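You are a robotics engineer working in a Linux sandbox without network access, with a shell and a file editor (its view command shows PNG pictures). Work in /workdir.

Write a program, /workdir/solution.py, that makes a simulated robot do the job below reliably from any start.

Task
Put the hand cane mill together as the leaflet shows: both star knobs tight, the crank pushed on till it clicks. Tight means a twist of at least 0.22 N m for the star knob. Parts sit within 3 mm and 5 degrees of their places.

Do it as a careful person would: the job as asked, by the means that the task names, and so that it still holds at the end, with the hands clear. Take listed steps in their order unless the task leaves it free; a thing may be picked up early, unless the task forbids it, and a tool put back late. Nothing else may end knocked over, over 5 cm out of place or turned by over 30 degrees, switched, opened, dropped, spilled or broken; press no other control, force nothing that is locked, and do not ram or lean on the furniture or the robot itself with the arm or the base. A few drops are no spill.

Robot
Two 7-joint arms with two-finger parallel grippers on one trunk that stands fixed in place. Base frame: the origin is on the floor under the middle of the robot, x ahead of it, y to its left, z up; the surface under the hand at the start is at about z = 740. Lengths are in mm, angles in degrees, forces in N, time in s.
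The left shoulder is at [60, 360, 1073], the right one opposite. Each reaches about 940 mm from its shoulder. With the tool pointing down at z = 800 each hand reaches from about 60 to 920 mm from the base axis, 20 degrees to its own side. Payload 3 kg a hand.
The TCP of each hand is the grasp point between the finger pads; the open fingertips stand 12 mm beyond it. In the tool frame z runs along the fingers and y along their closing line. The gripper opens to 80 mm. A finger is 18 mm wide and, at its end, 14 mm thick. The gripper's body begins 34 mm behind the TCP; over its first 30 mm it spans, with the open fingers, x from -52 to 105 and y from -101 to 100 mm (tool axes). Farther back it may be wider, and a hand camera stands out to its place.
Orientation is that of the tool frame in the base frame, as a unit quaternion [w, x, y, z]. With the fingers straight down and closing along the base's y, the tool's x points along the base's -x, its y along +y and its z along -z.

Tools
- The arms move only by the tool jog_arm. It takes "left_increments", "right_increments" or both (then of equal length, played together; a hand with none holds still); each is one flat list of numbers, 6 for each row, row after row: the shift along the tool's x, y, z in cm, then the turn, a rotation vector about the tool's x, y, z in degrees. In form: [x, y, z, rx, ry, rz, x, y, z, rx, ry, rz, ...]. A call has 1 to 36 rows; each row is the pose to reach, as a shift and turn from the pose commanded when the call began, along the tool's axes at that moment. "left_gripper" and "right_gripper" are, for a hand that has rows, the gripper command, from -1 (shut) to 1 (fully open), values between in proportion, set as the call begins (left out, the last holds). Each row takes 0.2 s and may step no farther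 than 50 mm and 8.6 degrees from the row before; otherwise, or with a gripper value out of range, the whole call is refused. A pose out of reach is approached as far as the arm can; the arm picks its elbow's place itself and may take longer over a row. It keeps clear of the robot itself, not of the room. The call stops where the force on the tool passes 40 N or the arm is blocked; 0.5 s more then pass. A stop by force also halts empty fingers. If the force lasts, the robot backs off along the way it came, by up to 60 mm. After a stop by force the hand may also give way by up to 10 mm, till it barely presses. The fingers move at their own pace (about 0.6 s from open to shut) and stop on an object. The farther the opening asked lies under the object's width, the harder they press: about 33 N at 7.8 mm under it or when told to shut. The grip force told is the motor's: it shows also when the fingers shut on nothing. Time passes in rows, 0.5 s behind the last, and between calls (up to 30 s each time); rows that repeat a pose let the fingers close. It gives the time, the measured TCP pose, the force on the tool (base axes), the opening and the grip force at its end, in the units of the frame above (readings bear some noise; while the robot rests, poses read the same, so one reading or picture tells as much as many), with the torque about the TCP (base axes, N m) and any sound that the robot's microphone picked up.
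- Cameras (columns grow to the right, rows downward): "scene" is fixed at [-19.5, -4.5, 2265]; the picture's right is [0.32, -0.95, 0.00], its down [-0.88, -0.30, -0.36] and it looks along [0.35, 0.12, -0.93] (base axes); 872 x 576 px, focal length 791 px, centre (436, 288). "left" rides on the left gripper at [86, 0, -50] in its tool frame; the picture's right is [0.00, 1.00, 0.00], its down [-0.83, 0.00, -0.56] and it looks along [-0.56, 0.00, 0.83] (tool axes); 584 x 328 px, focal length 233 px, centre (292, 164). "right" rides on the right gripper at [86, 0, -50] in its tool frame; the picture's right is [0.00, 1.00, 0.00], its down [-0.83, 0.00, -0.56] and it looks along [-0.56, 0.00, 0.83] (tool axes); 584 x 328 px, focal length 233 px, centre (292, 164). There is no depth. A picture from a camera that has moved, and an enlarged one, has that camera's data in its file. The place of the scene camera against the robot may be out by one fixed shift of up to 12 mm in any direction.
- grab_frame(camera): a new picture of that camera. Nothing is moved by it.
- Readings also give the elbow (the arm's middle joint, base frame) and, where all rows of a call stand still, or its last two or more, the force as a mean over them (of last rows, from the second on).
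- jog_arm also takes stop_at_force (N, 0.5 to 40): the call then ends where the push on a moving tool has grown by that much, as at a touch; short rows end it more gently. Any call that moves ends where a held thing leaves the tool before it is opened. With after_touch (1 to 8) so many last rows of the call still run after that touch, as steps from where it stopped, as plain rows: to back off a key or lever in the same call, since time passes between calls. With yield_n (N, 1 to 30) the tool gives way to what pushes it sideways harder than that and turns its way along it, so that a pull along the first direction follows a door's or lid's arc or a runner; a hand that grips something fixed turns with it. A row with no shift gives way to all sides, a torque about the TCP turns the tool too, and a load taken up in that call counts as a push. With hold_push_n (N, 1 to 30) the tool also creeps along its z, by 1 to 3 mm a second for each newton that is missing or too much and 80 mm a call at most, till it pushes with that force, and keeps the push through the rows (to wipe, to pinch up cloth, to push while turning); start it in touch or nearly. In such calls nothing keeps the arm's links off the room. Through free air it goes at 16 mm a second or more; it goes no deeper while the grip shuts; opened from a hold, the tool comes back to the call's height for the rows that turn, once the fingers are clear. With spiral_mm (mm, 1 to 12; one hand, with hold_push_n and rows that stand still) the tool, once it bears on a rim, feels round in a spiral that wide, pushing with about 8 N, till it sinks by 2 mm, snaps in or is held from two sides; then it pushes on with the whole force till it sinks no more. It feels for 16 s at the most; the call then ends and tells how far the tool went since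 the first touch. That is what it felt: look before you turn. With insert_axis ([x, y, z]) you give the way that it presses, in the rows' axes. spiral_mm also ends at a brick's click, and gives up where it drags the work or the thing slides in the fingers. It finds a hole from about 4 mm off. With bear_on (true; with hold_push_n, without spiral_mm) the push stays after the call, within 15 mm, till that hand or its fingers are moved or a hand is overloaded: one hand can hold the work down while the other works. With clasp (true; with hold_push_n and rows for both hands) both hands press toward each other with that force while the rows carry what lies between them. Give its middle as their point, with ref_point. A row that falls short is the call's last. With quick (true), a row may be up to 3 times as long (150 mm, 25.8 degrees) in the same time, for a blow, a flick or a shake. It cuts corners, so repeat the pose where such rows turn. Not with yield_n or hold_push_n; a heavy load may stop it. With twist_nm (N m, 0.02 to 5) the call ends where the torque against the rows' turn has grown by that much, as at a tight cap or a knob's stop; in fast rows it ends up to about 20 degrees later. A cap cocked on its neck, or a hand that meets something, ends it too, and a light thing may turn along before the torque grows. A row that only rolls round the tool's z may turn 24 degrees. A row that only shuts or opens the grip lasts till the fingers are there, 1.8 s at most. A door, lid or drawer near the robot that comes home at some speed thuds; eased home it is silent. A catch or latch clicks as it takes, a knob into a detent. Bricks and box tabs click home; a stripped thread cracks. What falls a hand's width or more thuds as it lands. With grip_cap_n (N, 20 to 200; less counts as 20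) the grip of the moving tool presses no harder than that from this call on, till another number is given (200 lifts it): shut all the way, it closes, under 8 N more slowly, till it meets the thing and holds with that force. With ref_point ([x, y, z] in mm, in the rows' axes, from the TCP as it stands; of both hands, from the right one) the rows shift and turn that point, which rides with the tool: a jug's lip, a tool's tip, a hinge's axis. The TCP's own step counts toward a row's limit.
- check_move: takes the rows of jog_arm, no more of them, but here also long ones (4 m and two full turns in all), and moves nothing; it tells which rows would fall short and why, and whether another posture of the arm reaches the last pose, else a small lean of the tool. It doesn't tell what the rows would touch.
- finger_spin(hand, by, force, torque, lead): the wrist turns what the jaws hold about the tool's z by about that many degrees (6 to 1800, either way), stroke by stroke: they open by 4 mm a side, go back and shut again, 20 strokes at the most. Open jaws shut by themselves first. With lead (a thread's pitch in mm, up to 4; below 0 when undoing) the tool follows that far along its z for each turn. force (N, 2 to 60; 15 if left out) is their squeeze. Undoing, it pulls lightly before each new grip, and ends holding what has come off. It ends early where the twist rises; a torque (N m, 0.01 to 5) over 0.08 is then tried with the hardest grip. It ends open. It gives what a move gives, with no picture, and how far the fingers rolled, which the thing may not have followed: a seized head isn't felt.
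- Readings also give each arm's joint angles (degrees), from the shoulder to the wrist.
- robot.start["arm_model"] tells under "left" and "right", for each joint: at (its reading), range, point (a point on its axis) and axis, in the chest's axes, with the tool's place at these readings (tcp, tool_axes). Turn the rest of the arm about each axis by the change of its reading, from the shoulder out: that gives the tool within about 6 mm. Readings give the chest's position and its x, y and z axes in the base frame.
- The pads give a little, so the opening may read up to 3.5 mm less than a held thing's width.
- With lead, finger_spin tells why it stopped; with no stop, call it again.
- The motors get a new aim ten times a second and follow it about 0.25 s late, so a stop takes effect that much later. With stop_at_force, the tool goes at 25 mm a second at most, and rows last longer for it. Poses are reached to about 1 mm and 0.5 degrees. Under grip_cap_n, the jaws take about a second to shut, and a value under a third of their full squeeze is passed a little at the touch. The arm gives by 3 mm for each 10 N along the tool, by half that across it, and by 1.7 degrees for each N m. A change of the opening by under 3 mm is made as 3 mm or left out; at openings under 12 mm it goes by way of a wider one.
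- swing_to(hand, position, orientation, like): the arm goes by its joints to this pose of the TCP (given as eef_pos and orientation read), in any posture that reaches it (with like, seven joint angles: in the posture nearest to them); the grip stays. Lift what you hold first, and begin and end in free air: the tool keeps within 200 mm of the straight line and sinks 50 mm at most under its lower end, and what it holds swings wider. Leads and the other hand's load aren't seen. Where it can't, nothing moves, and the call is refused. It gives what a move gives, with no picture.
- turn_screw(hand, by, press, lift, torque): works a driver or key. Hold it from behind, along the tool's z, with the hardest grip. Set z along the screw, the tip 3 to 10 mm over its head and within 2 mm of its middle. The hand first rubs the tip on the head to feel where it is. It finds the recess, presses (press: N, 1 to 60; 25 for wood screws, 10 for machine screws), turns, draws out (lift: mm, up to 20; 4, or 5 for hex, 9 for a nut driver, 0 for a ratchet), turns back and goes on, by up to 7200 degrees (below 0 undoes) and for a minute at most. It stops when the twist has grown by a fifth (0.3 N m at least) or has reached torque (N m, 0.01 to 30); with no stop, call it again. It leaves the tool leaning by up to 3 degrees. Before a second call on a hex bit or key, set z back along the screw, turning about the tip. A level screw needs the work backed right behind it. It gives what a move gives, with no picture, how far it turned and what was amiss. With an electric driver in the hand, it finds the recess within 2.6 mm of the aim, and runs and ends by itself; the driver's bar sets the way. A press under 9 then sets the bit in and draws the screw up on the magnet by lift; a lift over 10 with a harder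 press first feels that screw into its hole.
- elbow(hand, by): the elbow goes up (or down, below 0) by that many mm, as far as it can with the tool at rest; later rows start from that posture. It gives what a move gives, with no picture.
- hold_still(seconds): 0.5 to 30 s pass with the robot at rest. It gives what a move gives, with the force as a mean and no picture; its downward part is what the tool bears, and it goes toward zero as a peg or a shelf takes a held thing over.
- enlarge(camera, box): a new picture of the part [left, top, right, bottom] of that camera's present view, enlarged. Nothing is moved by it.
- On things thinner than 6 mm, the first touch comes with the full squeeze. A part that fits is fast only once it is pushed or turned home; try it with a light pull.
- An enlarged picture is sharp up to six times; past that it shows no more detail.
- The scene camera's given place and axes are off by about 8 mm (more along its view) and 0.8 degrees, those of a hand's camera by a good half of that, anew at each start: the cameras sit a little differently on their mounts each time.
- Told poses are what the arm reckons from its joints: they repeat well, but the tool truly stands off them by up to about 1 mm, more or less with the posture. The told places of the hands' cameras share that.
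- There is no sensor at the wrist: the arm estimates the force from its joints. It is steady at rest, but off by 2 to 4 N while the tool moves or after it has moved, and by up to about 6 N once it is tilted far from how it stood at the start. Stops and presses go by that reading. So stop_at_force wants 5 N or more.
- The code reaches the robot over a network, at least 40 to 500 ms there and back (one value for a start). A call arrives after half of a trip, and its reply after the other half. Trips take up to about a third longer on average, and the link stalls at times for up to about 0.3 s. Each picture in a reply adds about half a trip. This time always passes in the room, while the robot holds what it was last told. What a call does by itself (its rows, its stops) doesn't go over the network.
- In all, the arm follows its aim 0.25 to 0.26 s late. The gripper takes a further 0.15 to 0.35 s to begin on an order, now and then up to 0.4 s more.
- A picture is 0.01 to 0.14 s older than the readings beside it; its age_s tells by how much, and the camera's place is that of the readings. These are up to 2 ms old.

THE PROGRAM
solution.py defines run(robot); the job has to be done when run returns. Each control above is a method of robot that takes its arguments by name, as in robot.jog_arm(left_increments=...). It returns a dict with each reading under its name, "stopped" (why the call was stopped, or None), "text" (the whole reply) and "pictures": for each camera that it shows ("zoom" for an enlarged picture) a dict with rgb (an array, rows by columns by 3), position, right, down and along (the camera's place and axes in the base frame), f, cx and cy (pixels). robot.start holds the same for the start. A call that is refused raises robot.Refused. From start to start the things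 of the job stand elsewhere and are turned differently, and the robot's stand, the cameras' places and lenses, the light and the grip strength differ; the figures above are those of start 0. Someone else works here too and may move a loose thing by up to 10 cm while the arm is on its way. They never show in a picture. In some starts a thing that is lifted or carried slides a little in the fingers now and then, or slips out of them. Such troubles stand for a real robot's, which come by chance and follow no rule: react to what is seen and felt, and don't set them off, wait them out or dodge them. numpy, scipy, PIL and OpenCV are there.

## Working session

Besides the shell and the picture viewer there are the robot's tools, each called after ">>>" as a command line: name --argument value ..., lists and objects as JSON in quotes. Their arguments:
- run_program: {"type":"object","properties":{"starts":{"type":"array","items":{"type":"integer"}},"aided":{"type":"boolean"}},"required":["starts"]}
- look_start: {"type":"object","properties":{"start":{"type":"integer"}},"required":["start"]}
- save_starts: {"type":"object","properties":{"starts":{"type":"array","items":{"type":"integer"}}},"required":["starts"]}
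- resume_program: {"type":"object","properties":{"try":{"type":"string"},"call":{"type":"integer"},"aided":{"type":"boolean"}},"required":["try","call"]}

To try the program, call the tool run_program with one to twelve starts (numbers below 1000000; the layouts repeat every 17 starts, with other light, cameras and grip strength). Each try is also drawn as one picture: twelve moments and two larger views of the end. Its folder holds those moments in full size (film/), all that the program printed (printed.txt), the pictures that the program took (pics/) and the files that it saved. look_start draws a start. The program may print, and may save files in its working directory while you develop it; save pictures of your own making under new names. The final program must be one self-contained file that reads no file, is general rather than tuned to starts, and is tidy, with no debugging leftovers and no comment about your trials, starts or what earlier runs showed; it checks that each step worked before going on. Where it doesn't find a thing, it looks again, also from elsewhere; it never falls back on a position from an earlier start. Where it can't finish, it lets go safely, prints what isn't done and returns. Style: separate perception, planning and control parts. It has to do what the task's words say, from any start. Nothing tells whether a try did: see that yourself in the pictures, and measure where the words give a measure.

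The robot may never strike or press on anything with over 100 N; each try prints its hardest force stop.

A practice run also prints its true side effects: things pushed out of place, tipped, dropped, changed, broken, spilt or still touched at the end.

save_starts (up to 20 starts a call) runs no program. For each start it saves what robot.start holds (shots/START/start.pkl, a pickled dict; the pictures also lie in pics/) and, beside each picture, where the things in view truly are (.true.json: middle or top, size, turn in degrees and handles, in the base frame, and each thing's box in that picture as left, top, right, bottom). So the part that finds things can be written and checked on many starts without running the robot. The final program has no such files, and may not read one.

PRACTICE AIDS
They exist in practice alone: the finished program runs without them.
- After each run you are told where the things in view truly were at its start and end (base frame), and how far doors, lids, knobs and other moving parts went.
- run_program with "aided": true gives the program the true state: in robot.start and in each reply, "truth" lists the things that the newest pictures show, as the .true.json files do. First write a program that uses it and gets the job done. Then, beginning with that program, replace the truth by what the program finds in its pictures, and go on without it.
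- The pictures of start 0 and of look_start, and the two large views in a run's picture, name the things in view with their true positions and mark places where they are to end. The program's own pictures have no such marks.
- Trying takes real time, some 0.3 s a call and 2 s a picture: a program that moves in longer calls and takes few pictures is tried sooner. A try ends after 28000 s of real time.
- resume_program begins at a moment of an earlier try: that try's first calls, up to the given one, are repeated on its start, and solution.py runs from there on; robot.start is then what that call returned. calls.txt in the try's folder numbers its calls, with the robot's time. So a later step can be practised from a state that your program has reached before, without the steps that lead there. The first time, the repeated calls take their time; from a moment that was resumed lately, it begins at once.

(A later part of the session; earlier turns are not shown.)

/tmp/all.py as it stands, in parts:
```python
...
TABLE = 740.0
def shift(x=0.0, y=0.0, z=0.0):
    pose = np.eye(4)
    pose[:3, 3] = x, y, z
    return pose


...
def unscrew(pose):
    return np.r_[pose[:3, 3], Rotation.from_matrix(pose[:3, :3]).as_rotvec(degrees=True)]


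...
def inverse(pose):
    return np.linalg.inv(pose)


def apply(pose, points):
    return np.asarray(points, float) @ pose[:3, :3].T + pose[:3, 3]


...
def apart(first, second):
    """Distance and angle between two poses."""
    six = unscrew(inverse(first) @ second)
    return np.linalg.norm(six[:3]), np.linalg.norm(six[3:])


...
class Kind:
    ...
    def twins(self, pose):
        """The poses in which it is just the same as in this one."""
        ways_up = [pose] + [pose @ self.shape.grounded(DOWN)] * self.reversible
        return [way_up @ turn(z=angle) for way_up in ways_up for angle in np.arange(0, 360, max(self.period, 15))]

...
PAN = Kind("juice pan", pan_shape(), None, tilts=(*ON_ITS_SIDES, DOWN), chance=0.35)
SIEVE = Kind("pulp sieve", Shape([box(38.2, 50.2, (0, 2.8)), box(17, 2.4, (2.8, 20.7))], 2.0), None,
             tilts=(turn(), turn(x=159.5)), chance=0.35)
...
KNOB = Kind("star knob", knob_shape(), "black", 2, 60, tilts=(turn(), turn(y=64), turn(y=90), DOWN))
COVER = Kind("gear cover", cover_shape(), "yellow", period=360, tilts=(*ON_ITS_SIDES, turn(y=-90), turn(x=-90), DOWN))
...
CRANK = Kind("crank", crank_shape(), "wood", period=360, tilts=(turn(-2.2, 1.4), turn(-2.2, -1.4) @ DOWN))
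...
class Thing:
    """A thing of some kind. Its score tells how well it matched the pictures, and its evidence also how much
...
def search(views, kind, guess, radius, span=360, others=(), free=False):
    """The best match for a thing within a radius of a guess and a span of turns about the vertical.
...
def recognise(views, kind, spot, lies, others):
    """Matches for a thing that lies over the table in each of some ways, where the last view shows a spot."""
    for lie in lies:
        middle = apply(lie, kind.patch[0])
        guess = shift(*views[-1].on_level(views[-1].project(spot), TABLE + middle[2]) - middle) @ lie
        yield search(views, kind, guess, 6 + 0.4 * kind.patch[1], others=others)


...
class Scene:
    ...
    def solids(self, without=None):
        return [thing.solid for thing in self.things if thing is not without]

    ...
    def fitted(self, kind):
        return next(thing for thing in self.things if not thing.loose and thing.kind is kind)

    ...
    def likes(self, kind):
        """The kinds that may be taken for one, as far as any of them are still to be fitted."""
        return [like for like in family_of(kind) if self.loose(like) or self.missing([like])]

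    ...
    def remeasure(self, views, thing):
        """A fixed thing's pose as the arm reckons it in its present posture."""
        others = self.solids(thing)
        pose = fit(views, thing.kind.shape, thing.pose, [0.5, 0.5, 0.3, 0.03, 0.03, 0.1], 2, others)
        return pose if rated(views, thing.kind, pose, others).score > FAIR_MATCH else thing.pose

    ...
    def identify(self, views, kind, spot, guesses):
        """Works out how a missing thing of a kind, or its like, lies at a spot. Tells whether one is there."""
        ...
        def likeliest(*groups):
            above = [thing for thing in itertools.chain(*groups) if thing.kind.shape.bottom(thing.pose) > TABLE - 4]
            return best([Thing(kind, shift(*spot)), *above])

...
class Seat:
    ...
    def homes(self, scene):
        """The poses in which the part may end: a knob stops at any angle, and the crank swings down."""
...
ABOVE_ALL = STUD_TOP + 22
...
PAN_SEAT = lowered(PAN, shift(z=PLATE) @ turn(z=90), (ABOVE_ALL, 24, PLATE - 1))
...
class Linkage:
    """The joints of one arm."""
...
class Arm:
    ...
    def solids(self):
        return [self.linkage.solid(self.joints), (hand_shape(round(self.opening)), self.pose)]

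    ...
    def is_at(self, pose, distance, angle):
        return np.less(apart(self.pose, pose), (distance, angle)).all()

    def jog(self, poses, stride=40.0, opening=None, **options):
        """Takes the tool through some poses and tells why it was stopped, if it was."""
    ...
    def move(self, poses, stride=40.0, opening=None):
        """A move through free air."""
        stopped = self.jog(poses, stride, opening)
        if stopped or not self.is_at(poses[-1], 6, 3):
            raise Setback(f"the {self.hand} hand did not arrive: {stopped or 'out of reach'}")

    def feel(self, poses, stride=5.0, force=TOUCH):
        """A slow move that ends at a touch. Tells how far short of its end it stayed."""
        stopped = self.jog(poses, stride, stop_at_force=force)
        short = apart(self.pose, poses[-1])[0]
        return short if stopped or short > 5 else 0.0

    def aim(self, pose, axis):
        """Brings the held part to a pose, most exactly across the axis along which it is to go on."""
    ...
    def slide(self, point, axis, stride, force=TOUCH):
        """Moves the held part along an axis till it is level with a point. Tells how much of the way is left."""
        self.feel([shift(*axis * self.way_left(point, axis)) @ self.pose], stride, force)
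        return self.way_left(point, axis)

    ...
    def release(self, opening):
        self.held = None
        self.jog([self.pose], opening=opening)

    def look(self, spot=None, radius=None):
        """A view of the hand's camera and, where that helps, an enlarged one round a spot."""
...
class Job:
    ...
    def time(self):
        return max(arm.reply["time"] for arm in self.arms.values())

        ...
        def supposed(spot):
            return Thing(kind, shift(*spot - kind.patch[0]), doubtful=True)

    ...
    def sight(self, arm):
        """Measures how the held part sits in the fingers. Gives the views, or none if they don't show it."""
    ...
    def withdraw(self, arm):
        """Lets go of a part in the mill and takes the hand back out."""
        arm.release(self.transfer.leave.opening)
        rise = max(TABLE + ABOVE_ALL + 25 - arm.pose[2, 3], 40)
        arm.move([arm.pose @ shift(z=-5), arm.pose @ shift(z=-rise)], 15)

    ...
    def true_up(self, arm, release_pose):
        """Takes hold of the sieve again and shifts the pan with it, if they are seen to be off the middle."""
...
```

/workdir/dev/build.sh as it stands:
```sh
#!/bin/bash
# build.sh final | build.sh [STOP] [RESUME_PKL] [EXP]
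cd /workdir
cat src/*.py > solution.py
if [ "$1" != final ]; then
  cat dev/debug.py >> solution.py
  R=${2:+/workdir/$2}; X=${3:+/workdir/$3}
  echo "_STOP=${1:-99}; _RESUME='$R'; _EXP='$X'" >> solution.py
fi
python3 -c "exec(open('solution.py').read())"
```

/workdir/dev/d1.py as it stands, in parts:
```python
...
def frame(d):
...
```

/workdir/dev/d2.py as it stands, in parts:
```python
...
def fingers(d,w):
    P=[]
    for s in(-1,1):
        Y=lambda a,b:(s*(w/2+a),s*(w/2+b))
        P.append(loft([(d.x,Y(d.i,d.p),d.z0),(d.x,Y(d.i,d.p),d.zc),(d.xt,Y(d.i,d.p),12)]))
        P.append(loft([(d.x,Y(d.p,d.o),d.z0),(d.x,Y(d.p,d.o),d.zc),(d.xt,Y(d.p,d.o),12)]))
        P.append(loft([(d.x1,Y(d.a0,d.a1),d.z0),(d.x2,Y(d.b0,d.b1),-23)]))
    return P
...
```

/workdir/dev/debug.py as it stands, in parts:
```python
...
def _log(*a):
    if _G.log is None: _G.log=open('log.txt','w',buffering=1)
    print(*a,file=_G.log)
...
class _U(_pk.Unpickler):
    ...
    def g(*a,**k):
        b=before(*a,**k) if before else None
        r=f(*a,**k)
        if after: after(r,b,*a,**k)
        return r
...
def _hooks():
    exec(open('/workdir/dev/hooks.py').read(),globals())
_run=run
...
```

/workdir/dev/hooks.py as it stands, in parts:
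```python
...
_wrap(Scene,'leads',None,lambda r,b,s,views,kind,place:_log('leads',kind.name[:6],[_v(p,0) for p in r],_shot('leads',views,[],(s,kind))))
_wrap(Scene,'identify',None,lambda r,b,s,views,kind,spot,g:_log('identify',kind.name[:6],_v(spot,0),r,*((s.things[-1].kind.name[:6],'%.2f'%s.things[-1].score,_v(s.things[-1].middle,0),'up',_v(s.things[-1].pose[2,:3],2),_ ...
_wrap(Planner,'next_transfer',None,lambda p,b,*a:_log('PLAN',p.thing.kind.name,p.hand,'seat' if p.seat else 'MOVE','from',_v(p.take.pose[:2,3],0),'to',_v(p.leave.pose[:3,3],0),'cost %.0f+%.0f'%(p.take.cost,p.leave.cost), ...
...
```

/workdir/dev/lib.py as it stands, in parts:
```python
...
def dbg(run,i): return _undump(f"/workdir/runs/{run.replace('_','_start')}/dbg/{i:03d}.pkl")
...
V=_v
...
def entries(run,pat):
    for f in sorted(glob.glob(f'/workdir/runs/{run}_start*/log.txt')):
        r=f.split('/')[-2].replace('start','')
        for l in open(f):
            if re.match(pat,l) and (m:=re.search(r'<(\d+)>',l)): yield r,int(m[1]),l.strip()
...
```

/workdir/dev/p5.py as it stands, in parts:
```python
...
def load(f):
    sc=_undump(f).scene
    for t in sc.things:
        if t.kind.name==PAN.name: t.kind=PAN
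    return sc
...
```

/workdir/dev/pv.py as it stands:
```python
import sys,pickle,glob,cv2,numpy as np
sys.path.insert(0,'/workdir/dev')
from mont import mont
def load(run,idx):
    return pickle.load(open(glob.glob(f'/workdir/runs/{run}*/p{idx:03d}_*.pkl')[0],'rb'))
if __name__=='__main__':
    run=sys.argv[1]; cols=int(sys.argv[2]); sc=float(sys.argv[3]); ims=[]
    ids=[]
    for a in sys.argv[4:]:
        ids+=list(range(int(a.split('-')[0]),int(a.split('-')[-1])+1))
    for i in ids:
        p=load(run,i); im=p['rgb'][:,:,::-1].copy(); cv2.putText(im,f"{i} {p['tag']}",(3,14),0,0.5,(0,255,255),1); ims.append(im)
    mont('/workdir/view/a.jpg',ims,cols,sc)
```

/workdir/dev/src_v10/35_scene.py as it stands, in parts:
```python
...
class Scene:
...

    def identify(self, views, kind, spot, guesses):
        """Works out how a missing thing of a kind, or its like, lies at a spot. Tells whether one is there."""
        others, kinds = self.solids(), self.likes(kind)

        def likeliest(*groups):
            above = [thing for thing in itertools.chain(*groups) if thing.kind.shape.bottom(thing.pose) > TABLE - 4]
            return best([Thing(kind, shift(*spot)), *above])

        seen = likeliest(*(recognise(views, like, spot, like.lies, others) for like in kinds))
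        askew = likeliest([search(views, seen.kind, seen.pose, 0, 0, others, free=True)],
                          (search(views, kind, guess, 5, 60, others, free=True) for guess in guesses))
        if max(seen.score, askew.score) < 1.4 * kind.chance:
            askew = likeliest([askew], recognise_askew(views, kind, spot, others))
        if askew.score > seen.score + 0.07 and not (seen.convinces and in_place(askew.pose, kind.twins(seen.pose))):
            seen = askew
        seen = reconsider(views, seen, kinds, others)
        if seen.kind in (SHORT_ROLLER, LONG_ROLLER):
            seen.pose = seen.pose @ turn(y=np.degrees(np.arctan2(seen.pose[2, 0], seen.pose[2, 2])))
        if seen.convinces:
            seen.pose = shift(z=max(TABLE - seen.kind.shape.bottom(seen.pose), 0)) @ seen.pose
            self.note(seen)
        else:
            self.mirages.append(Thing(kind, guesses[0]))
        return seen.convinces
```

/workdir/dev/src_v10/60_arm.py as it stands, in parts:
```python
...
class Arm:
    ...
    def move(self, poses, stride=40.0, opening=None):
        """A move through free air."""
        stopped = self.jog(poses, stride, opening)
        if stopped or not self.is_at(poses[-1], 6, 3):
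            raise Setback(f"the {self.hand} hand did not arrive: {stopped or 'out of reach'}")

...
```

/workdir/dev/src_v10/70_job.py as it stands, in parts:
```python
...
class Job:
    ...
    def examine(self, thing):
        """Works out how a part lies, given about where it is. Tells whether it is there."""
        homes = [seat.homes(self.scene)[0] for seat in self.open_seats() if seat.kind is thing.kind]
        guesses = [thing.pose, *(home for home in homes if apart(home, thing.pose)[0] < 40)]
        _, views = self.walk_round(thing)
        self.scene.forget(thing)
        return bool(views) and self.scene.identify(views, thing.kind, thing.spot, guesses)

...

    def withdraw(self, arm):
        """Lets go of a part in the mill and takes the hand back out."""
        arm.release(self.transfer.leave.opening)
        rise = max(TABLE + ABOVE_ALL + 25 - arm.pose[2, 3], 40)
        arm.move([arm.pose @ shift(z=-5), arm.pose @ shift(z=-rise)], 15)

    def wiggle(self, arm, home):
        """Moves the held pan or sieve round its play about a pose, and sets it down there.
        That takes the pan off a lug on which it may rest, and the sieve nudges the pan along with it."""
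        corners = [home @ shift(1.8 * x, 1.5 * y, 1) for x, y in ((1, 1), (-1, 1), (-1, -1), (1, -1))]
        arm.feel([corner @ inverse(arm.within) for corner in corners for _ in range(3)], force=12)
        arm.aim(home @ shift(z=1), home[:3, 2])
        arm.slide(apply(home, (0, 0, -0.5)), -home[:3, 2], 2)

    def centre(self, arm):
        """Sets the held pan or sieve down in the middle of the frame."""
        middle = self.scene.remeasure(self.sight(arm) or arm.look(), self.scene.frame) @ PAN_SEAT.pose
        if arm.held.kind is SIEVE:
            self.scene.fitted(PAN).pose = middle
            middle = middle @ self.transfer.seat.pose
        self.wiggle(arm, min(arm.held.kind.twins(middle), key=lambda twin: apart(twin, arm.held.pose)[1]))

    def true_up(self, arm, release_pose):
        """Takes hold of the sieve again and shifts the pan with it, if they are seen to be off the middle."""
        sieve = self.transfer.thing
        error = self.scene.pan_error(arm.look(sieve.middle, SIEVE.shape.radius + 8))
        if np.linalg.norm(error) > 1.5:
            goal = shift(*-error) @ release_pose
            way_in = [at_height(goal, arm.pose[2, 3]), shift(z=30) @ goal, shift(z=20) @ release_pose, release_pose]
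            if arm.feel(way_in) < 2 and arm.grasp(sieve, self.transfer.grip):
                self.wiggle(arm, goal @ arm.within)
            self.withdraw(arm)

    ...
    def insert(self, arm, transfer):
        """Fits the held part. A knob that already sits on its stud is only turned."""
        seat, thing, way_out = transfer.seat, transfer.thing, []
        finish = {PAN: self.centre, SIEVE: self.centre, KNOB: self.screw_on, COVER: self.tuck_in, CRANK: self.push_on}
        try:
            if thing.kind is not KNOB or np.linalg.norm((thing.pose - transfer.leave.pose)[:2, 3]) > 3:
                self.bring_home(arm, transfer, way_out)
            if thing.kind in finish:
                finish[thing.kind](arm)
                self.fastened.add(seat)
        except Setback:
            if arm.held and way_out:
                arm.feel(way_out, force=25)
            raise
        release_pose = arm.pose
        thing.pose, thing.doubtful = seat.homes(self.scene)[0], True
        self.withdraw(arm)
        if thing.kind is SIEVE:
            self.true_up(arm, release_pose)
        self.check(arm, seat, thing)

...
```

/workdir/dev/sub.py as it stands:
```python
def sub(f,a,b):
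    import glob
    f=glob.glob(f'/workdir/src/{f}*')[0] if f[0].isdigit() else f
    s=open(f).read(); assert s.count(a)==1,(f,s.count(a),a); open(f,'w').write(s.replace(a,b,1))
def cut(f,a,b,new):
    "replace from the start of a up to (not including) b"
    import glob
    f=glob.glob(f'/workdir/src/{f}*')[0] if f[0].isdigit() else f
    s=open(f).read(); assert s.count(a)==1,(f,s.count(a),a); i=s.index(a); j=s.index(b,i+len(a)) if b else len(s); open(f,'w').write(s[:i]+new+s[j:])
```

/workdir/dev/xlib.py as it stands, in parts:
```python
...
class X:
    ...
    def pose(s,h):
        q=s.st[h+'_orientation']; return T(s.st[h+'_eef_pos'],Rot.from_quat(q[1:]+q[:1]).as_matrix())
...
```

```bash
cd /workdir && grep -n "SETBACK" -B3 runs/061_start108353/log.txt | cut -c1-260 | head -20
cat > dev/e_.py <<'E'
from sub import *
cut('70','    def withdraw(self, arm):','    def true_up(','''    def withdraw(self, arm):
        """Lets go of a part in the mill and takes the hand straight up or, from the crank, back along its fingers."""
        arm.release(self.transfer.leave.opening)
        way = -arm.pose[:3, 2] if self.transfer.thing.kind is CRANK else np.array([0, 0, 1])
        rise = max(TABLE + ABOVE_ALL + 25 - arm.pose[2, 3], 40)
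        arm.move([shift(*length * way) @ arm.pose for length in (5, rise)], 15)

    def wiggle(self, arm, place):
        """Moves the held pan or sieve round its play about a place, and sets it down there.
        That takes the pan off a lug on which it may rest, and the sieve nudges the pan along with it."""
        home = min(arm.held.kind.twins(place), key=lambda twin: apart(twin, arm.held.pose)[1])
        corners = [home @ shift(1.8 * x, 1.5 * y, 1) for x, y in ((1, 1), (-1, 1), (-1, -1), (1, -1))]
        arm.feel([corner @ inverse(arm.within) for corner in corners for _ in range(3)], force=12)
        arm.aim(home @ shift(z=1), home[:3, 2])
        arm.slide(apply(home, (0, 0, -0.5)), -home[:3, 2], 2)

    def centre_pan(self, arm):
        """Sets the held pan down in the middle of the frame."""
        self.wiggle(arm, self.scene.remeasure(self.sight(arm) or arm.look(), self.scene.frame) @ PAN_SEAT.pose)

    def centre_sieve(self, arm):
        """Sets the held sieve down in the middle of the frame, and the pan with it."""
        pan = self.scene.fitted(PAN)
        pan.pose = self.scene.remeasure(arm.look(pan.middle, PAN.shape.radius), self.scene.frame) @ PAN_SEAT.pose
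        self.wiggle(arm, pan.pose @ self.transfer.seat.pose)

''')
sub('70','''        finish = {PAN: self.centre, SIEVE: self.centre, KNOB: self.screw_on, COVER: self.tuck_in, CRANK: self.push_on}
''','''        finish = {PAN: self.centre_pan, SIEVE: self.centre_sieve, KNOB: self.screw_on,
                  COVER: self.tuck_in, CRANK: self.push_on}
''')
sub('70','''        guesses = [thing.pose, *(home for home in homes if apart(home, thing.pose)[0] < 40)]
''','''        near = [home for home in homes if apart(home, thing.pose)[0] < 40]
''')
sub('70','self.scene.identify(views, thing.kind, thing.spot, guesses)','self.scene.identify(views, thing, near)')
sub('35','''    def identify(self, views, kind, spot, guesses):
        """Works out how a missing thing of a kind, or its like, lies at a spot. Tells whether one is there."""
        others, kinds = self.solids(), self.likes(kind)
''','''    def identify(self, views, supposed, homes):
        """Works out how a missing thing, or its like, lies about where it is supposed to be,
        which may be in one of some homes. Tells whether it is there."""
        kind, spot = supposed.kind, supposed.spot
        others, kinds = self.solids(), self.likes(kind)
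''')
sub('35','''        seen = likeliest(*(recognise(views, like, spot, like.lies, others) for like in kinds))
        askew = likeliest([search(views, seen.kind, seen.pose, 0, 0, others, free=True)],
                          (search(views, kind, guess, 5, 60, others, free=True) for guess in guesses))
''','''        seen = likeliest(*(recognise(views, like, spot, like.lies, others) for like in kinds),
                         (search(views, kind, home, 5, 60, others) for home in homes))
        askew = likeliest([search(views, seen.kind, seen.pose, 0, 0, others, free=True)],
                          (search(views, kind, guess, 5, 60, others, free=True) for guess in [supposed.pose, *homes]))
''')
sub('35','self.mirages.append(Thing(kind, guesses[0]))','self.mirages.append(Thing(kind, supposed.pose))')
sub('/workdir/dev/hooks.py','''lambda r,b,s,views,kind,spot,g:_log('identify',kind.name[:6],_v(spot,0),r,''','''lambda r,b,s,views,th,g:_log('identify',th.kind.name[:6],_v(th.spot,0),r,''')
sub('/workdir/dev/hooks.py','(s,kind,spot,g,r))))','(s,th.kind,th.spot,[th.pose,*g],r))))')
E
dev/py dev/e_.py && awk 'length>120' src/*.py; grep -n "identify" dev/*.py | cut -c1-140 | head -20; grep -n "class Thing" -A36 src/*.py | cut -d- -f3- | head -50
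```

```text
77-  106 191s l jog_a n1 {'stop_at_force': 8.0} [553.2 112.8 778.3] F [-3 -6 9] M [1.10 -0.47 0.31] w 5.3 q [16 31 9 127 -3 21 -62] 
78-  107 193s l jog_a n1 {'gripper': -0.68} [552.9 113.2 778.2] F [-0 0 0] M [-0.18 -0.06 0.24] w 13.2 q [16 31 9 127 -3 21 -62] 
79-  108 196s l jog_a n14  [554.3 135.8 961.5] F [0 2 -2] M [-0.30 0.23 0.31] w 13.2 q [7 7 16 129 5 43 -69] 
80:!! SETBACK the left hand did not arrive: out of reach
dev/e_.py:36:sub('70','self.scene.identify(views, thing.kind, thing.spot, guesses)','self.scene.identify(views, thing, near)')
dev/e_.py:37:sub('35','''    def identify(self, views, kind, spot, guesses):
dev/e_.py:40:''','''    def identify(self, views, supposed, homes):
dev/e_.py:55:sub('/workdir/dev/hooks.py','''lambda r,b,s,views,kind,spot,g:_log('identify',kind.name[:6],_v(spot,0),r,''','''lambda r,b,s,vi
dev/ev.py:15:        elif l.startswith('identify') and ' False ' in l: e='idF'
dev/final_v10.py:1149:    def identify(self, views, kind, spot, guesses):
dev/final_v10.py:2120:        return bool(views) and self.scene.identify(views, thing.kind, thing.spot, guesses)
dev/final_v5.py:1110:    def identify(self, views, kind, spot, guesses):
dev/final_v5.py:2021:        return bool(views) and self.scene.identify(views, thing.kind, thing.spot, guesses)
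dev/final_v8.py:1149:    def identify(self, views, kind, spot, guesses):
dev/final_v8.py:2076:        return bool(views) and self.scene.identify(views, thing.kind, thing.spot, guesses)
dev/hooks.py:19:_wrap(Scene,'identify',None,lambda r,b,s,views,th,g:_log('identify',th.kind.name[:6],_v(th.spot,0),r,*((s.things[-1].kind.na
dev/marg.py:6:        if m:=re.match(r'(inspect|identify|held|confirm) (\w+).*? (0\.\d\d) ',l):
dev/marg.py:9:    print(k.ljust(6),*[f"{t[:4]} {' '.join('%d'%(100*x) for x in sorted(D[k,t])[:5])} ~{100*np.median(D[k,t]):.0f} |" for t in
dev/p8.py:1:# p8.py RUN:DBGNO:STEP ... : plan from the scene of an identify dump
dev/sl.py:10:            nxt=next((x for x in L[i:] if x.startswith('identify '+kind[:6]) and 'True' in x),'')
src/10_shapes.py:168:class Thing:
    """A thing of some kind. Its score tells how well it matched the pictures, and its evidence also how much
    of them it explained. A doubtful thing has to be looked at from several sides before it is taken."""
    kind: Kind
    pose: np.ndarray
    score: float = 0.0
    evidence: float = 0.0
    loose: bool = True
    doubtful: bool = False

    @property
    def convinces(self):
        return self.score > self.kind.chance

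    @property
    def solid(self):
        return self.kind.shape, self.pose

    @property
    def middle(self):
        return apply(self.pose, self.kind.shape.middle)

    @property
    def spot(self):
        return apply(self.pose, self.kind.patch[0])


@lru_cache(maxsize=200)
def fingers_shape(opening):
    """The fingers in the tool's axes."""
    pieces = []
    for side in SIDES:
        def span(inner, outer):
            return side * (opening / 2 + np.array([inner, outer]))
        pieces += [loft([(8.8, layer, -5.2), (8.8, layer, 9.5), (6.5, layer, 12)])
                   for layer in (span(0, 9.5), span(9.5, 14.5))]
        pieces += [loft([(9, span(7.9, 15.5), -5.2), (10.5, span(18, 26), -23)]), box(10.5, span(12, 26), (-34, -23))]
```

```bash
cd /workdir && sed -n 68,80p runs/061_start108353/log.txt | cut -c1-220; grep -E "^ *(10[5-8])[ :.]" runs/061_start108353/calls.txt | cut -c1-700; dev/py - <<'E'
from lib import *
st=pickle.load(open('shots/0/start.pkl','rb')); L=Linkage(st,'left')
print([m for m in dir(L) if not m.startswith('_')])
E
```

```text
  98 181s l jog_a n3 {'hold_push_n': 8.0, 'spiral_mm': 3, 'insert_axis': [-0.010763273990697946, -0.0013778307510322013, 0.9999411250245799]} [553.4 115.6 779.7] F [0 0 1] M [-0.16 -0.11 0.31] w 5.3 q [18 30 7 127 -4 22 
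  99 182s l jog_a n1 {'stop_at_force': 8.0} [553.5 115.5 779.6] F [0 0 3] M [-0.07 -0.09 0.29] w 5.3 q [18 30 7 127 -4 22 -58] 
held pulp s 0.48 [0.7 0.2 -2.4 0.0 5.6 0.0] truth-est [-0.8 -1.0 -0.4] tilt 2 <12>
remeasure frame True [-0.0 -0.4 0.2 0.0 0.0 0.0]
  101 186s l jog_a n12 {'stop_at_force': 12} [552.1 112.5 778.8] F [1 1 5] M [0.31 -0.06 0.19] w 5.3 q [16 31 10 127 -3 21 -62] 
  102 187s l jog_a n2 {'stop_at_force': 8.0} [551.6 111.4 778.7] F [0 -2 5] M [0.42 0.09 0.15] w 5.3 q [15 31 11 127 -2 21 -63] 
  103 188s l jog_a n1 {'stop_at_force': 8.0} [551.9 111.6 778.6] F [-0 -3 6] M [0.25 -0.07 0.21] w 5.3 q [15 31 10 127 -2 21 -63] 
  104 189s l jog_a n1 {'stop_at_force': 8.0} [552.4 112.4 778.5] F [-1 -7 4] M [0.63 -0.19 0.27] w 5.3 q [15 31 10 127 -3 21 -63] 
  105 190s l jog_a n1 {'stop_at_force': 8.0} [552.8 112.8 778.3] F [-3 -8 4] M [1.15 -0.26 0.18] w 5.3 q [16 31 10 127 -3 21 -62] 
  106 191s l jog_a n1 {'stop_at_force': 8.0} [553.2 112.8 778.3] F [-3 -6 9] M [1.10 -0.47 0.31] w 5.3 q [16 31 9 127 -3 21 -62] 
  107 193s l jog_a n1 {'gripper': -0.68} [552.9 113.2 778.2] F [-0 0 0] M [-0.18 -0.06 0.24] w 13.2 q [16 31 9 127 -3 21 -62] 
  108 196s l jog_a n14  [554.3 135.8 961.5] F [0 2 -2] M [-0.30 0.23 0.31] w 13.2 q [7 7 16 129 5 43 -69] 
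!! SETBACK the left hand did not arrive: out of reach
105 189.8 s jog_arm
106 190.8 s jog_arm
107 192.6 s jog_arm
108 196.2 s jog_arm
['aloft', 'axes', 'bearing', 'forward', 'high', 'is_cramped', 'least', 'low', 'most', 'points', 'posture', 'shoulder', 'side', 'solid', 'strain', 'stretch', 'tool', 'way_across', 'within_reach', 'wrist_room', 'zero']
```

```bash
cd /workdir && grep -n "STUD_TOP *=" src/*.py; grep -n "STUD_TOP" src/10*.py | head -3; grep -H -B2 "did not arrive: out of reach" runs/0[45]*/log.txt | cut -c1-200 | head -40
```

```text
src/10_shapes.py:12:STUD_TOP = 179.5
12:STUD_TOP = 179.5
24:            top, tip = (STUD_TOP, 3.0) if post == side else (164.4, 2.5)
runs/040_start33/log.txt-PLAN juice pan right MOVE from [330 301] to [420 -150 740] cost 10+7 w 2.5 lean 54
runs/040_start33/log.txt-  136 282s r jog_a n36 {'gripper': -0.6} [306.1 234.6 1016.2] F [-1 -1 -1] M [0.16 -0.12 0.40] w 15.7 q [58 18 18 108 -50 58 -73] ## {'right hand out of reach, approached as f
runs/040_start33/log.txt:!! SETBACK the right hand did not arrive: out of reach
--
runs/046_start41/log.txt-  140 224s r jog_a n1 {'gripper': -0.68} [576.7 50.3 780.8] F [-1 0 1] M [-0.02 0.05 -0.02] w 13.2 q [32 43 7 101 -6 36 -50] 
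runs/046_start41/log.txt-  141 227s r jog_a n14  [571.7 55.7 965.9] F [-1 0 0] M [-0.15 -0.06 -0.05] w 13.2 q [31 25 9 100 -5 55 -50] 
runs/046_start41/log.txt:!! SETBACK the right hand did not arrive: out of reach
--
runs/046_start47/log.txt-  107 169s r swing n0  [259.6 163.2 1079.9] F [-0 0 -1] M [0.04 0.05 -0.06] w 16.1 q [54 2 16 115 -1 64 94] 
runs/046_start47/log.txt-  108 172s r jog_a n12 {'gripper': 1.0} [285.5 229.8 1029.4] F [-1 1 -0] M [-0.10 -0.19 -0.09] w 80.0 q [55 17 16 103 -5 61 97] ## {'right hand out of reach, approached as far
runs/046_start47/log.txt:!! SETBACK the right hand did not arrive: out of reach
--
runs/046_start50/log.txt-  176 344s l jog_a n1 {'gripper': -0.68} [551.6 179.5 778.8] F [1 0 -0] M [-0.11 0.08 0.12] w 13.4 q [15 28 4 130 -9 22 -60] 
runs/046_start50/log.txt-  177 348s l jog_a n14  [552.0 183.4 964.7] F [0 -0 -1] M [-0.02 0.02 0.00] w 13.4 q [10 4 10 131 -1 46 -67] 
runs/046_start50/log.txt:!! SETBACK the left hand did not arrive: out of reach
--
runs/047_start56/log.txt-  109 205s l jog_a n1 {'gripper': -0.68} [621.1 180.3 778.5] F [1 0 -1] M [-0.12 0.21 0.08] w 13.4 q [1 36 15 117 -17 28 -58] 
runs/047_start56/log.txt-  110 208s l jog_a n14  [620.7 176.5 963.9] F [1 0 -0] M [-0.03 0.13 -0.08] w 13.4 q [-3 15 22 117 -7 49 -64] 
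runs/047_start56/log.txt:!! SETBACK the left hand did not arrive: out of reach
--
runs/048_start57/log.txt-  105 173s l jog_a n1 {'gripper': -0.68} [646.2 55.6 776.5] F [-0 -1 0] M [-0.07 0.10 -0.07] w 12.6 q [26 44 1 100 1 37 -59] 
runs/048_start57/log.txt-  106 176s l jog_a n14  [649.6 60.5 960.5] F [1 -0 -0] M [0.07 0.34 0.20] w 12.6 q [24 26 2 99 0 56 -59] 
runs/048_start57/log.txt:!! SETBACK the left hand did not arrive: out of reach
--
runs/048_start73/log.txt-  113 177s l jog_a n1 {'gripper': -0.68} [621.5 183.7 781.4] F [1 -0 -0] M [0.15 0.08 0.05] w 13.4 q [2 36 15 117 -19 30 -56] 
runs/048_start73/log.txt-  114 181s l jog_a n14  [622.6 183.6 960.4] F [-0 -0 -1] M [0.03 -0.01 -0.15] w 13.4 q [-3 16 22 116 -9 50 -63] 
runs/048_start73/log.txt:!! SETBACK the left hand did not arrive: out of reach
--
runs/049_start67/log.txt-  230 451s r jog_a n5  [670.7 -171.8 819.6] F [1 -0 -1] M [0.04 0.17 -0.12] w 37.5 q [7 55 14 71 -9 86 -170] 
runs/049_start67/log.txt-  231 456s r jog_a n36  [367.7 275.8 1028.8] F [-1 -1 1] M [0.16 0.03 -0.23] w 37.5 q [61 26 15 98 -67 61 -70] ## {'right hand out of reach, approached as far as the arm can':
runs/049_start67/log.txt:!! SETBACK the right hand did not arrive: out of reach
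--
runs/049_start67/log.txt-  298 636s r jog_a n5  [683.6 -110.7 820.9] F [1 1 -2] M [-0.06 0.19 -0.18] w 37.5 q [14 46 10 85 -6 61 -169] 
runs/049_start67/log.txt-  299 641s r jog_a n36  [347.6 282.8 1039.6] F [0 -1 0] M [0.20 -0.06 -0.16] w 37.5 q [66 18 4 110 -87 33 -70] ## {'right hand out of reach, approached as far as the arm can':
runs/049_start67/log.txt:!! SETBACK the right hand did not arrive: out of reach
--
runs/049_start67/log.txt-  326 711s r jog_a n5  [683.7 -111.0 819.5] F [0 0 -1] M [0.03 0.21 -0.06] w 37.5 q [6 48 20 85 -15 62 -165] 
runs/049_start67/log.txt-  327 717s r jog_a n36  [349.8 285.0 1040.4] F [0 -0 -0] M [0.14 -0.13 -0.21] w 37.5 q [51 19 20 109 -90 37 -71] ## {'right hand out of reach, approached as far as the arm can
runs/049_start67/log.txt:!! SETBACK the right hand did not arrive: out of reach
--
```

```bash
cd /workdir && grep -H -B1 "did not arrive: out of reach" runs/0[456]*/log.txt | grep -v SETBACK | grep -v '^--' | grep -v "##" | cut -c1-100; echo; grep -B14 -A3 "did not arrive: out of reach" runs/048_start73/log.txt | cut -c1-330 | head -20
```

```text
runs/046_start41/log.txt-  141 227s r jog_a n14  [571.7 55.7 965.9] F [-1 0 0] M [-0.15 -0.06 -0.05]
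runs/046_start50/log.txt-  177 348s l jog_a n14  [552.0 183.4 964.7] F [0 -0 -1] M [-0.02 0.02 0.00]
runs/047_start56/log.txt-  110 208s l jog_a n14  [620.7 176.5 963.9] F [1 0 -0] M [-0.03 0.13 -0.08]
runs/048_start57/log.txt-  106 176s l jog_a n14  [649.6 60.5 960.5] F [1 -0 -0] M [0.07 0.34 0.20] w
runs/048_start73/log.txt-  114 181s l jog_a n14  [622.6 183.6 960.4] F [-0 -0 -1] M [0.03 -0.01 -0.1
runs/052_start31245/log.txt-  164 318s l jog_a n14  [552.9 165.0 964.5] F [-1 2 -2] M [0.05 -0.11 -0
runs/052_start31245/log.txt-  684 1712s l jog_a n16  [474.1 -20.3 1071.1] F [-0 2 -1] M [-0.01 0.09 
runs/054_start31245/log.txt-  356 696s l jog_a n3  [564.8 -92.6 819.3] F [0 0 -0] M [0.09 -0.15 -0.1
runs/055_start12/log.txt-  629 1107s l jog_a n8  [554.1 4.5 961.1] F [-0 -1 0] M [0.16 -0.26 0.02] w
runs/058_start89/log.txt-  83 136s r jog_a n14  [474.5 165.2 959.1] F [0 2 -2] M [-0.25 0.05 0.02] w
runs/058_start96/log.txt-  972 2253s l jog_a n5  [390.5 -269.4 836.1] F [0 -1 -1] M [0.00 0.26 -0.13
runs/061_start108353/log.txt-  108 196s l jog_a n14  [554.3 135.8 961.5] F [0 2 -2] M [-0.30 0.23 0.

  103 165s l jog_a n35 {'stop_at_force': 8.0} [622.1 182.0 797.8] F [1 0 2] M [0.02 0.17 0.14] w 5.4 q [1 34 16 117 -18 31 -56] 
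held pulp s 0.67 [0.5 -0.0 0.4 0.0 -0.2 -0.0] truth-est [-0.5 0.9 -1.7] tilt 3 <11>
remeasure juice  False [0.0 0.0 -0.0 0.0 0.0 -0.0]
  105 166s l jog_a n2 {'stop_at_force': 8.0} [622.3 183.2 798.5] F [1 -0 0] M [0.13 0.01 0.05] w 5.4 q [1 34 16 117 -18 32 -57] 
  106 168s l jog_a n8 {'stop_at_force': 8.0} [623.0 183.4 781.7] F [-0 2 6] M [-0.26 -0.04 0.12] w 5.5 q [1 36 15 116 -18 30 -57] 
held pulp s 0.46 [-0.0 -0.0 -0.1 0.0 -0.1 -0.0] truth-est [-0.2 0.4 -1.2] tilt 0 <12>
remeasure frame True [-0.2 -1.2 0.3 0.0 -0.0 -0.0]
  108 172s l jog_a n12 {'stop_at_force': 12} [620.6 182.3 781.4] F [0 2 7] M [-0.04 -0.03 0.01] w 5.4 q [2 36 15 117 -19 30 -55] 
  109 173s l jog_a n2 {'stop_at_force': 8.0} [620.9 182.5 781.4] F [-1 -2 7] M [0.39 0.01 0.09] w 5.4 q [2 36 15 117 -19 30 -56] 
  110 174s l jog_a n1 {'stop_at_force': 8.0} [621.5 183.5 781.4] F [-1 -2 7] M [-0.06 -0.02 0.03] w 5.4 q [2 36 15 117 -19 30 -56] 
  111 174s l jog_a n1 {'stop_at_force': 8.0} [621.6 183.7 781.4] F [-1 -2 8] M [0.08 0.00 0.02] w 5.4 q [2 36 15 117 -19 30 -56] 
  112 175s l jog_a n1 {'stop_at_force': 8.0} [621.6 183.7 781.4] F [-1 -2 11] M [0.23 -0.02 0.16] w 5.4 q [2 36 15 117 -19 30 -56] 
  113 177s l jog_a n1 {'gripper': -0.68} [621.5 183.7 781.4] F [1 -0 -0] M [0.15 0.08 0.05] w 13.4 q [2 36 15 117 -19 30 -56] 
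  114 181s l jog_a n14  [622.6 183.6 960.4] F [-0 -0 -1] M [0.03 -0.01 -0.15] w 13.4 q [-3 16 22 116 -9 50 -63] 
!! SETBACK the left hand did not arrive: out of reach
  115 183s l jog_a n8  [593.4 192.5 1080.0] F [1 -0 -1] M [0.12 0.02 0.02] w 13.4 q [-5 2 23 115 -0 63 -69] 
  116 186s l swing n0  [99.5 689.3 1132.7] F [1 1 -0] M [0.08 0.06 -0.07] w 13.4 q [-81 -42 -2 147 -1 74 -22] 
  118 191s l swing n0  [604.9 229.1 1079.6] F [1 0 1] M [-0.13 0.25 0.03] w 13.4 q [7 2 6 115 -0 64 -94] 
```

```bash
cd /workdir && cat > dev/e_.py <<'E'
from sub import *
sub('60','''        """A move through free air."""
        stopped = self.jog(poses, stride, opening)
''','''        """A move through free air. One that begins under load ends a little off, which a last step makes up for."""
        stopped = self.jog(poses, stride, opening)
        if not stopped and self.is_at(poses[-1], 20, 6) and not self.is_at(poses[-1], 6, 3):
            stopped = self.jog(poses[-1:], 10)
''')
E
dev/py dev/e_.py; awk 'length>120' src/*.py
cat > dev/t.py <<'E'
# replay logged identify calls near open seats with the new code
from lib import *; from lib import _undump
n=0
for run in sys.argv[1:]:
  for r,i,l in entries(run,'identify'):
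    try: views,(sc,kind,spot,g,ok)=dbg(r,i)
    except Exception as e: continue
    if len(g)<2: continue
    for t in sc.things:
        if t.kind.name==PAN.name: t.kind=PAN
    if kind.name==PAN.name: kind=PAN
    old=sc.things.pop() if ok else None
    t0=time.time(); ok2=sc.identify(views,Thing(kind,g[0]),g[1:]); new=sc.things[-1] if ok2 else None
    f=lambda t: t and ('%.2f '%t.score+V(min((unscrew(inverse(h)@p) for p in t.kind.twins(t.pose) for h in g[1:]),key=np.linalg.norm),1))
    print(r,i,kind.name[:6],'old',f(old),'new',f(new),re.findall(r'truth.*?tilt \d+',l),'%.0fs'%(time.time()-t0),flush=True)
E
(timeout 560 dev/py dev/t.py 061 059 058 > /tmp/a.txt 2>&1 &) ; timeout 560 dev/py dev/t.py 057 056 055 052 050 049 048 > /tmp/b.txt 2>&1; sleep 5; cat /tmp/a.txt /tmp/b.txt | cut -c1-190
```

```text
061_108353 13 pulp s old 0.62 [-1.0 0.0 -1.6 0.7 0.3 -0.3] new 0.49 [-0.9 0.1 0.0 -0.0 -0.0 -0.1] ['truth-est [-0.2 -0.4 1.6] tilt 0'] 2s
059_105 14 juice  old 0.57 [-2.9 -0.8 -1.0 -0.6 0.0 -0.5] new 0.54 [-3.1 -0.4 -0.0 0.0 -0.0 -0.3] ['truth-est [-0.5 -0.2 1.6] tilt 0'] 4s
058_89 8 juice  old 0.58 [-0.4 -0.6 -2.5 1.0 -0.4 0.7] new 0.53 [0.5 -0.9 0.0 0.0 0.0 0.1] ['truth-est [0.1 -0.1 3.1] tilt 0'] 4s
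057_87 101 crank old 0.52 [-0.6 0.2 2.0 0.2 -0.4 0.3] new 0.51 [-0.0 0.5 2.9 0.3 0.0 0.0] [] 4s
056_31245 42 pinned old 0.64 [-1.2 -0.5 17.7 -0.6 6.3 0.1] new 0.64 [-1.2 -0.5 17.7 -0.6 6.3 0.1] ['truth-est [-0.0 -0.3 1.4] tilt 6'] 25s
055_12 73 crank old 0.60 [0.4 0.8 -0.6 0.3 -0.2 0.1] new 0.57 [0.0 1.0 -0.6 0.1 -0.0 0.0] [] 3s
055_3 74 crank old 0.63 [0.7 1.5 0.7 0.2 -0.2 0.1] new 0.60 [-0.0 1.5 0.8 -0.1 -0.0 -0.0] [] 3s
055_31245 70 crank old 0.63 [0.4 1.0 0.2 0.0 0.4 0.1] new 0.59 [-0.0 1.0 0.2 0.5 0.0 0.0] [] 3s
052_31245 20 pulp s old 0.67 [0.6 1.1 -0.6 -0.3 -0.3 0.1] new 0.64 [0.5 0.9 -0.0 -0.0 0.0 0.2] ['truth-est [0.3 0.0 1.4] tilt 0'] 1s
048_57 12 juice  old 0.57 [-2.0 0.5 -2.8 0.4 -0.4 -0.8] new 0.48 [-2.2 0.3 -0.0 0.0 0.0 -0.7] ['truth-est [-0.2 0.0 3.4] tilt 0'] 4s
048_73 13 pulp s old 0.72 [-1.6 0.3 -1.1 0.1 -0.3 -0.3] new 0.59 [-1.4 0.5 -0.0 -0.0 -0.0 -0.1] ['truth-est [0.3 1.3 0.7] tilt 0'] 2s
```

```bash
cd /workdir && cat > dev/e_.py <<'E'
from sub import *
sub('35','''(search(views, kind, home, 5, 60, others) for home in homes))''','''(search(views, kind, home, 5, 60, others) for home in homes if kind in (PAN, SIEVE)))''')
E
dev/py dev/e_.py; awk 'length>120' src/*.py; bash dev/build.sh 4
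```

```text
(no output)
```

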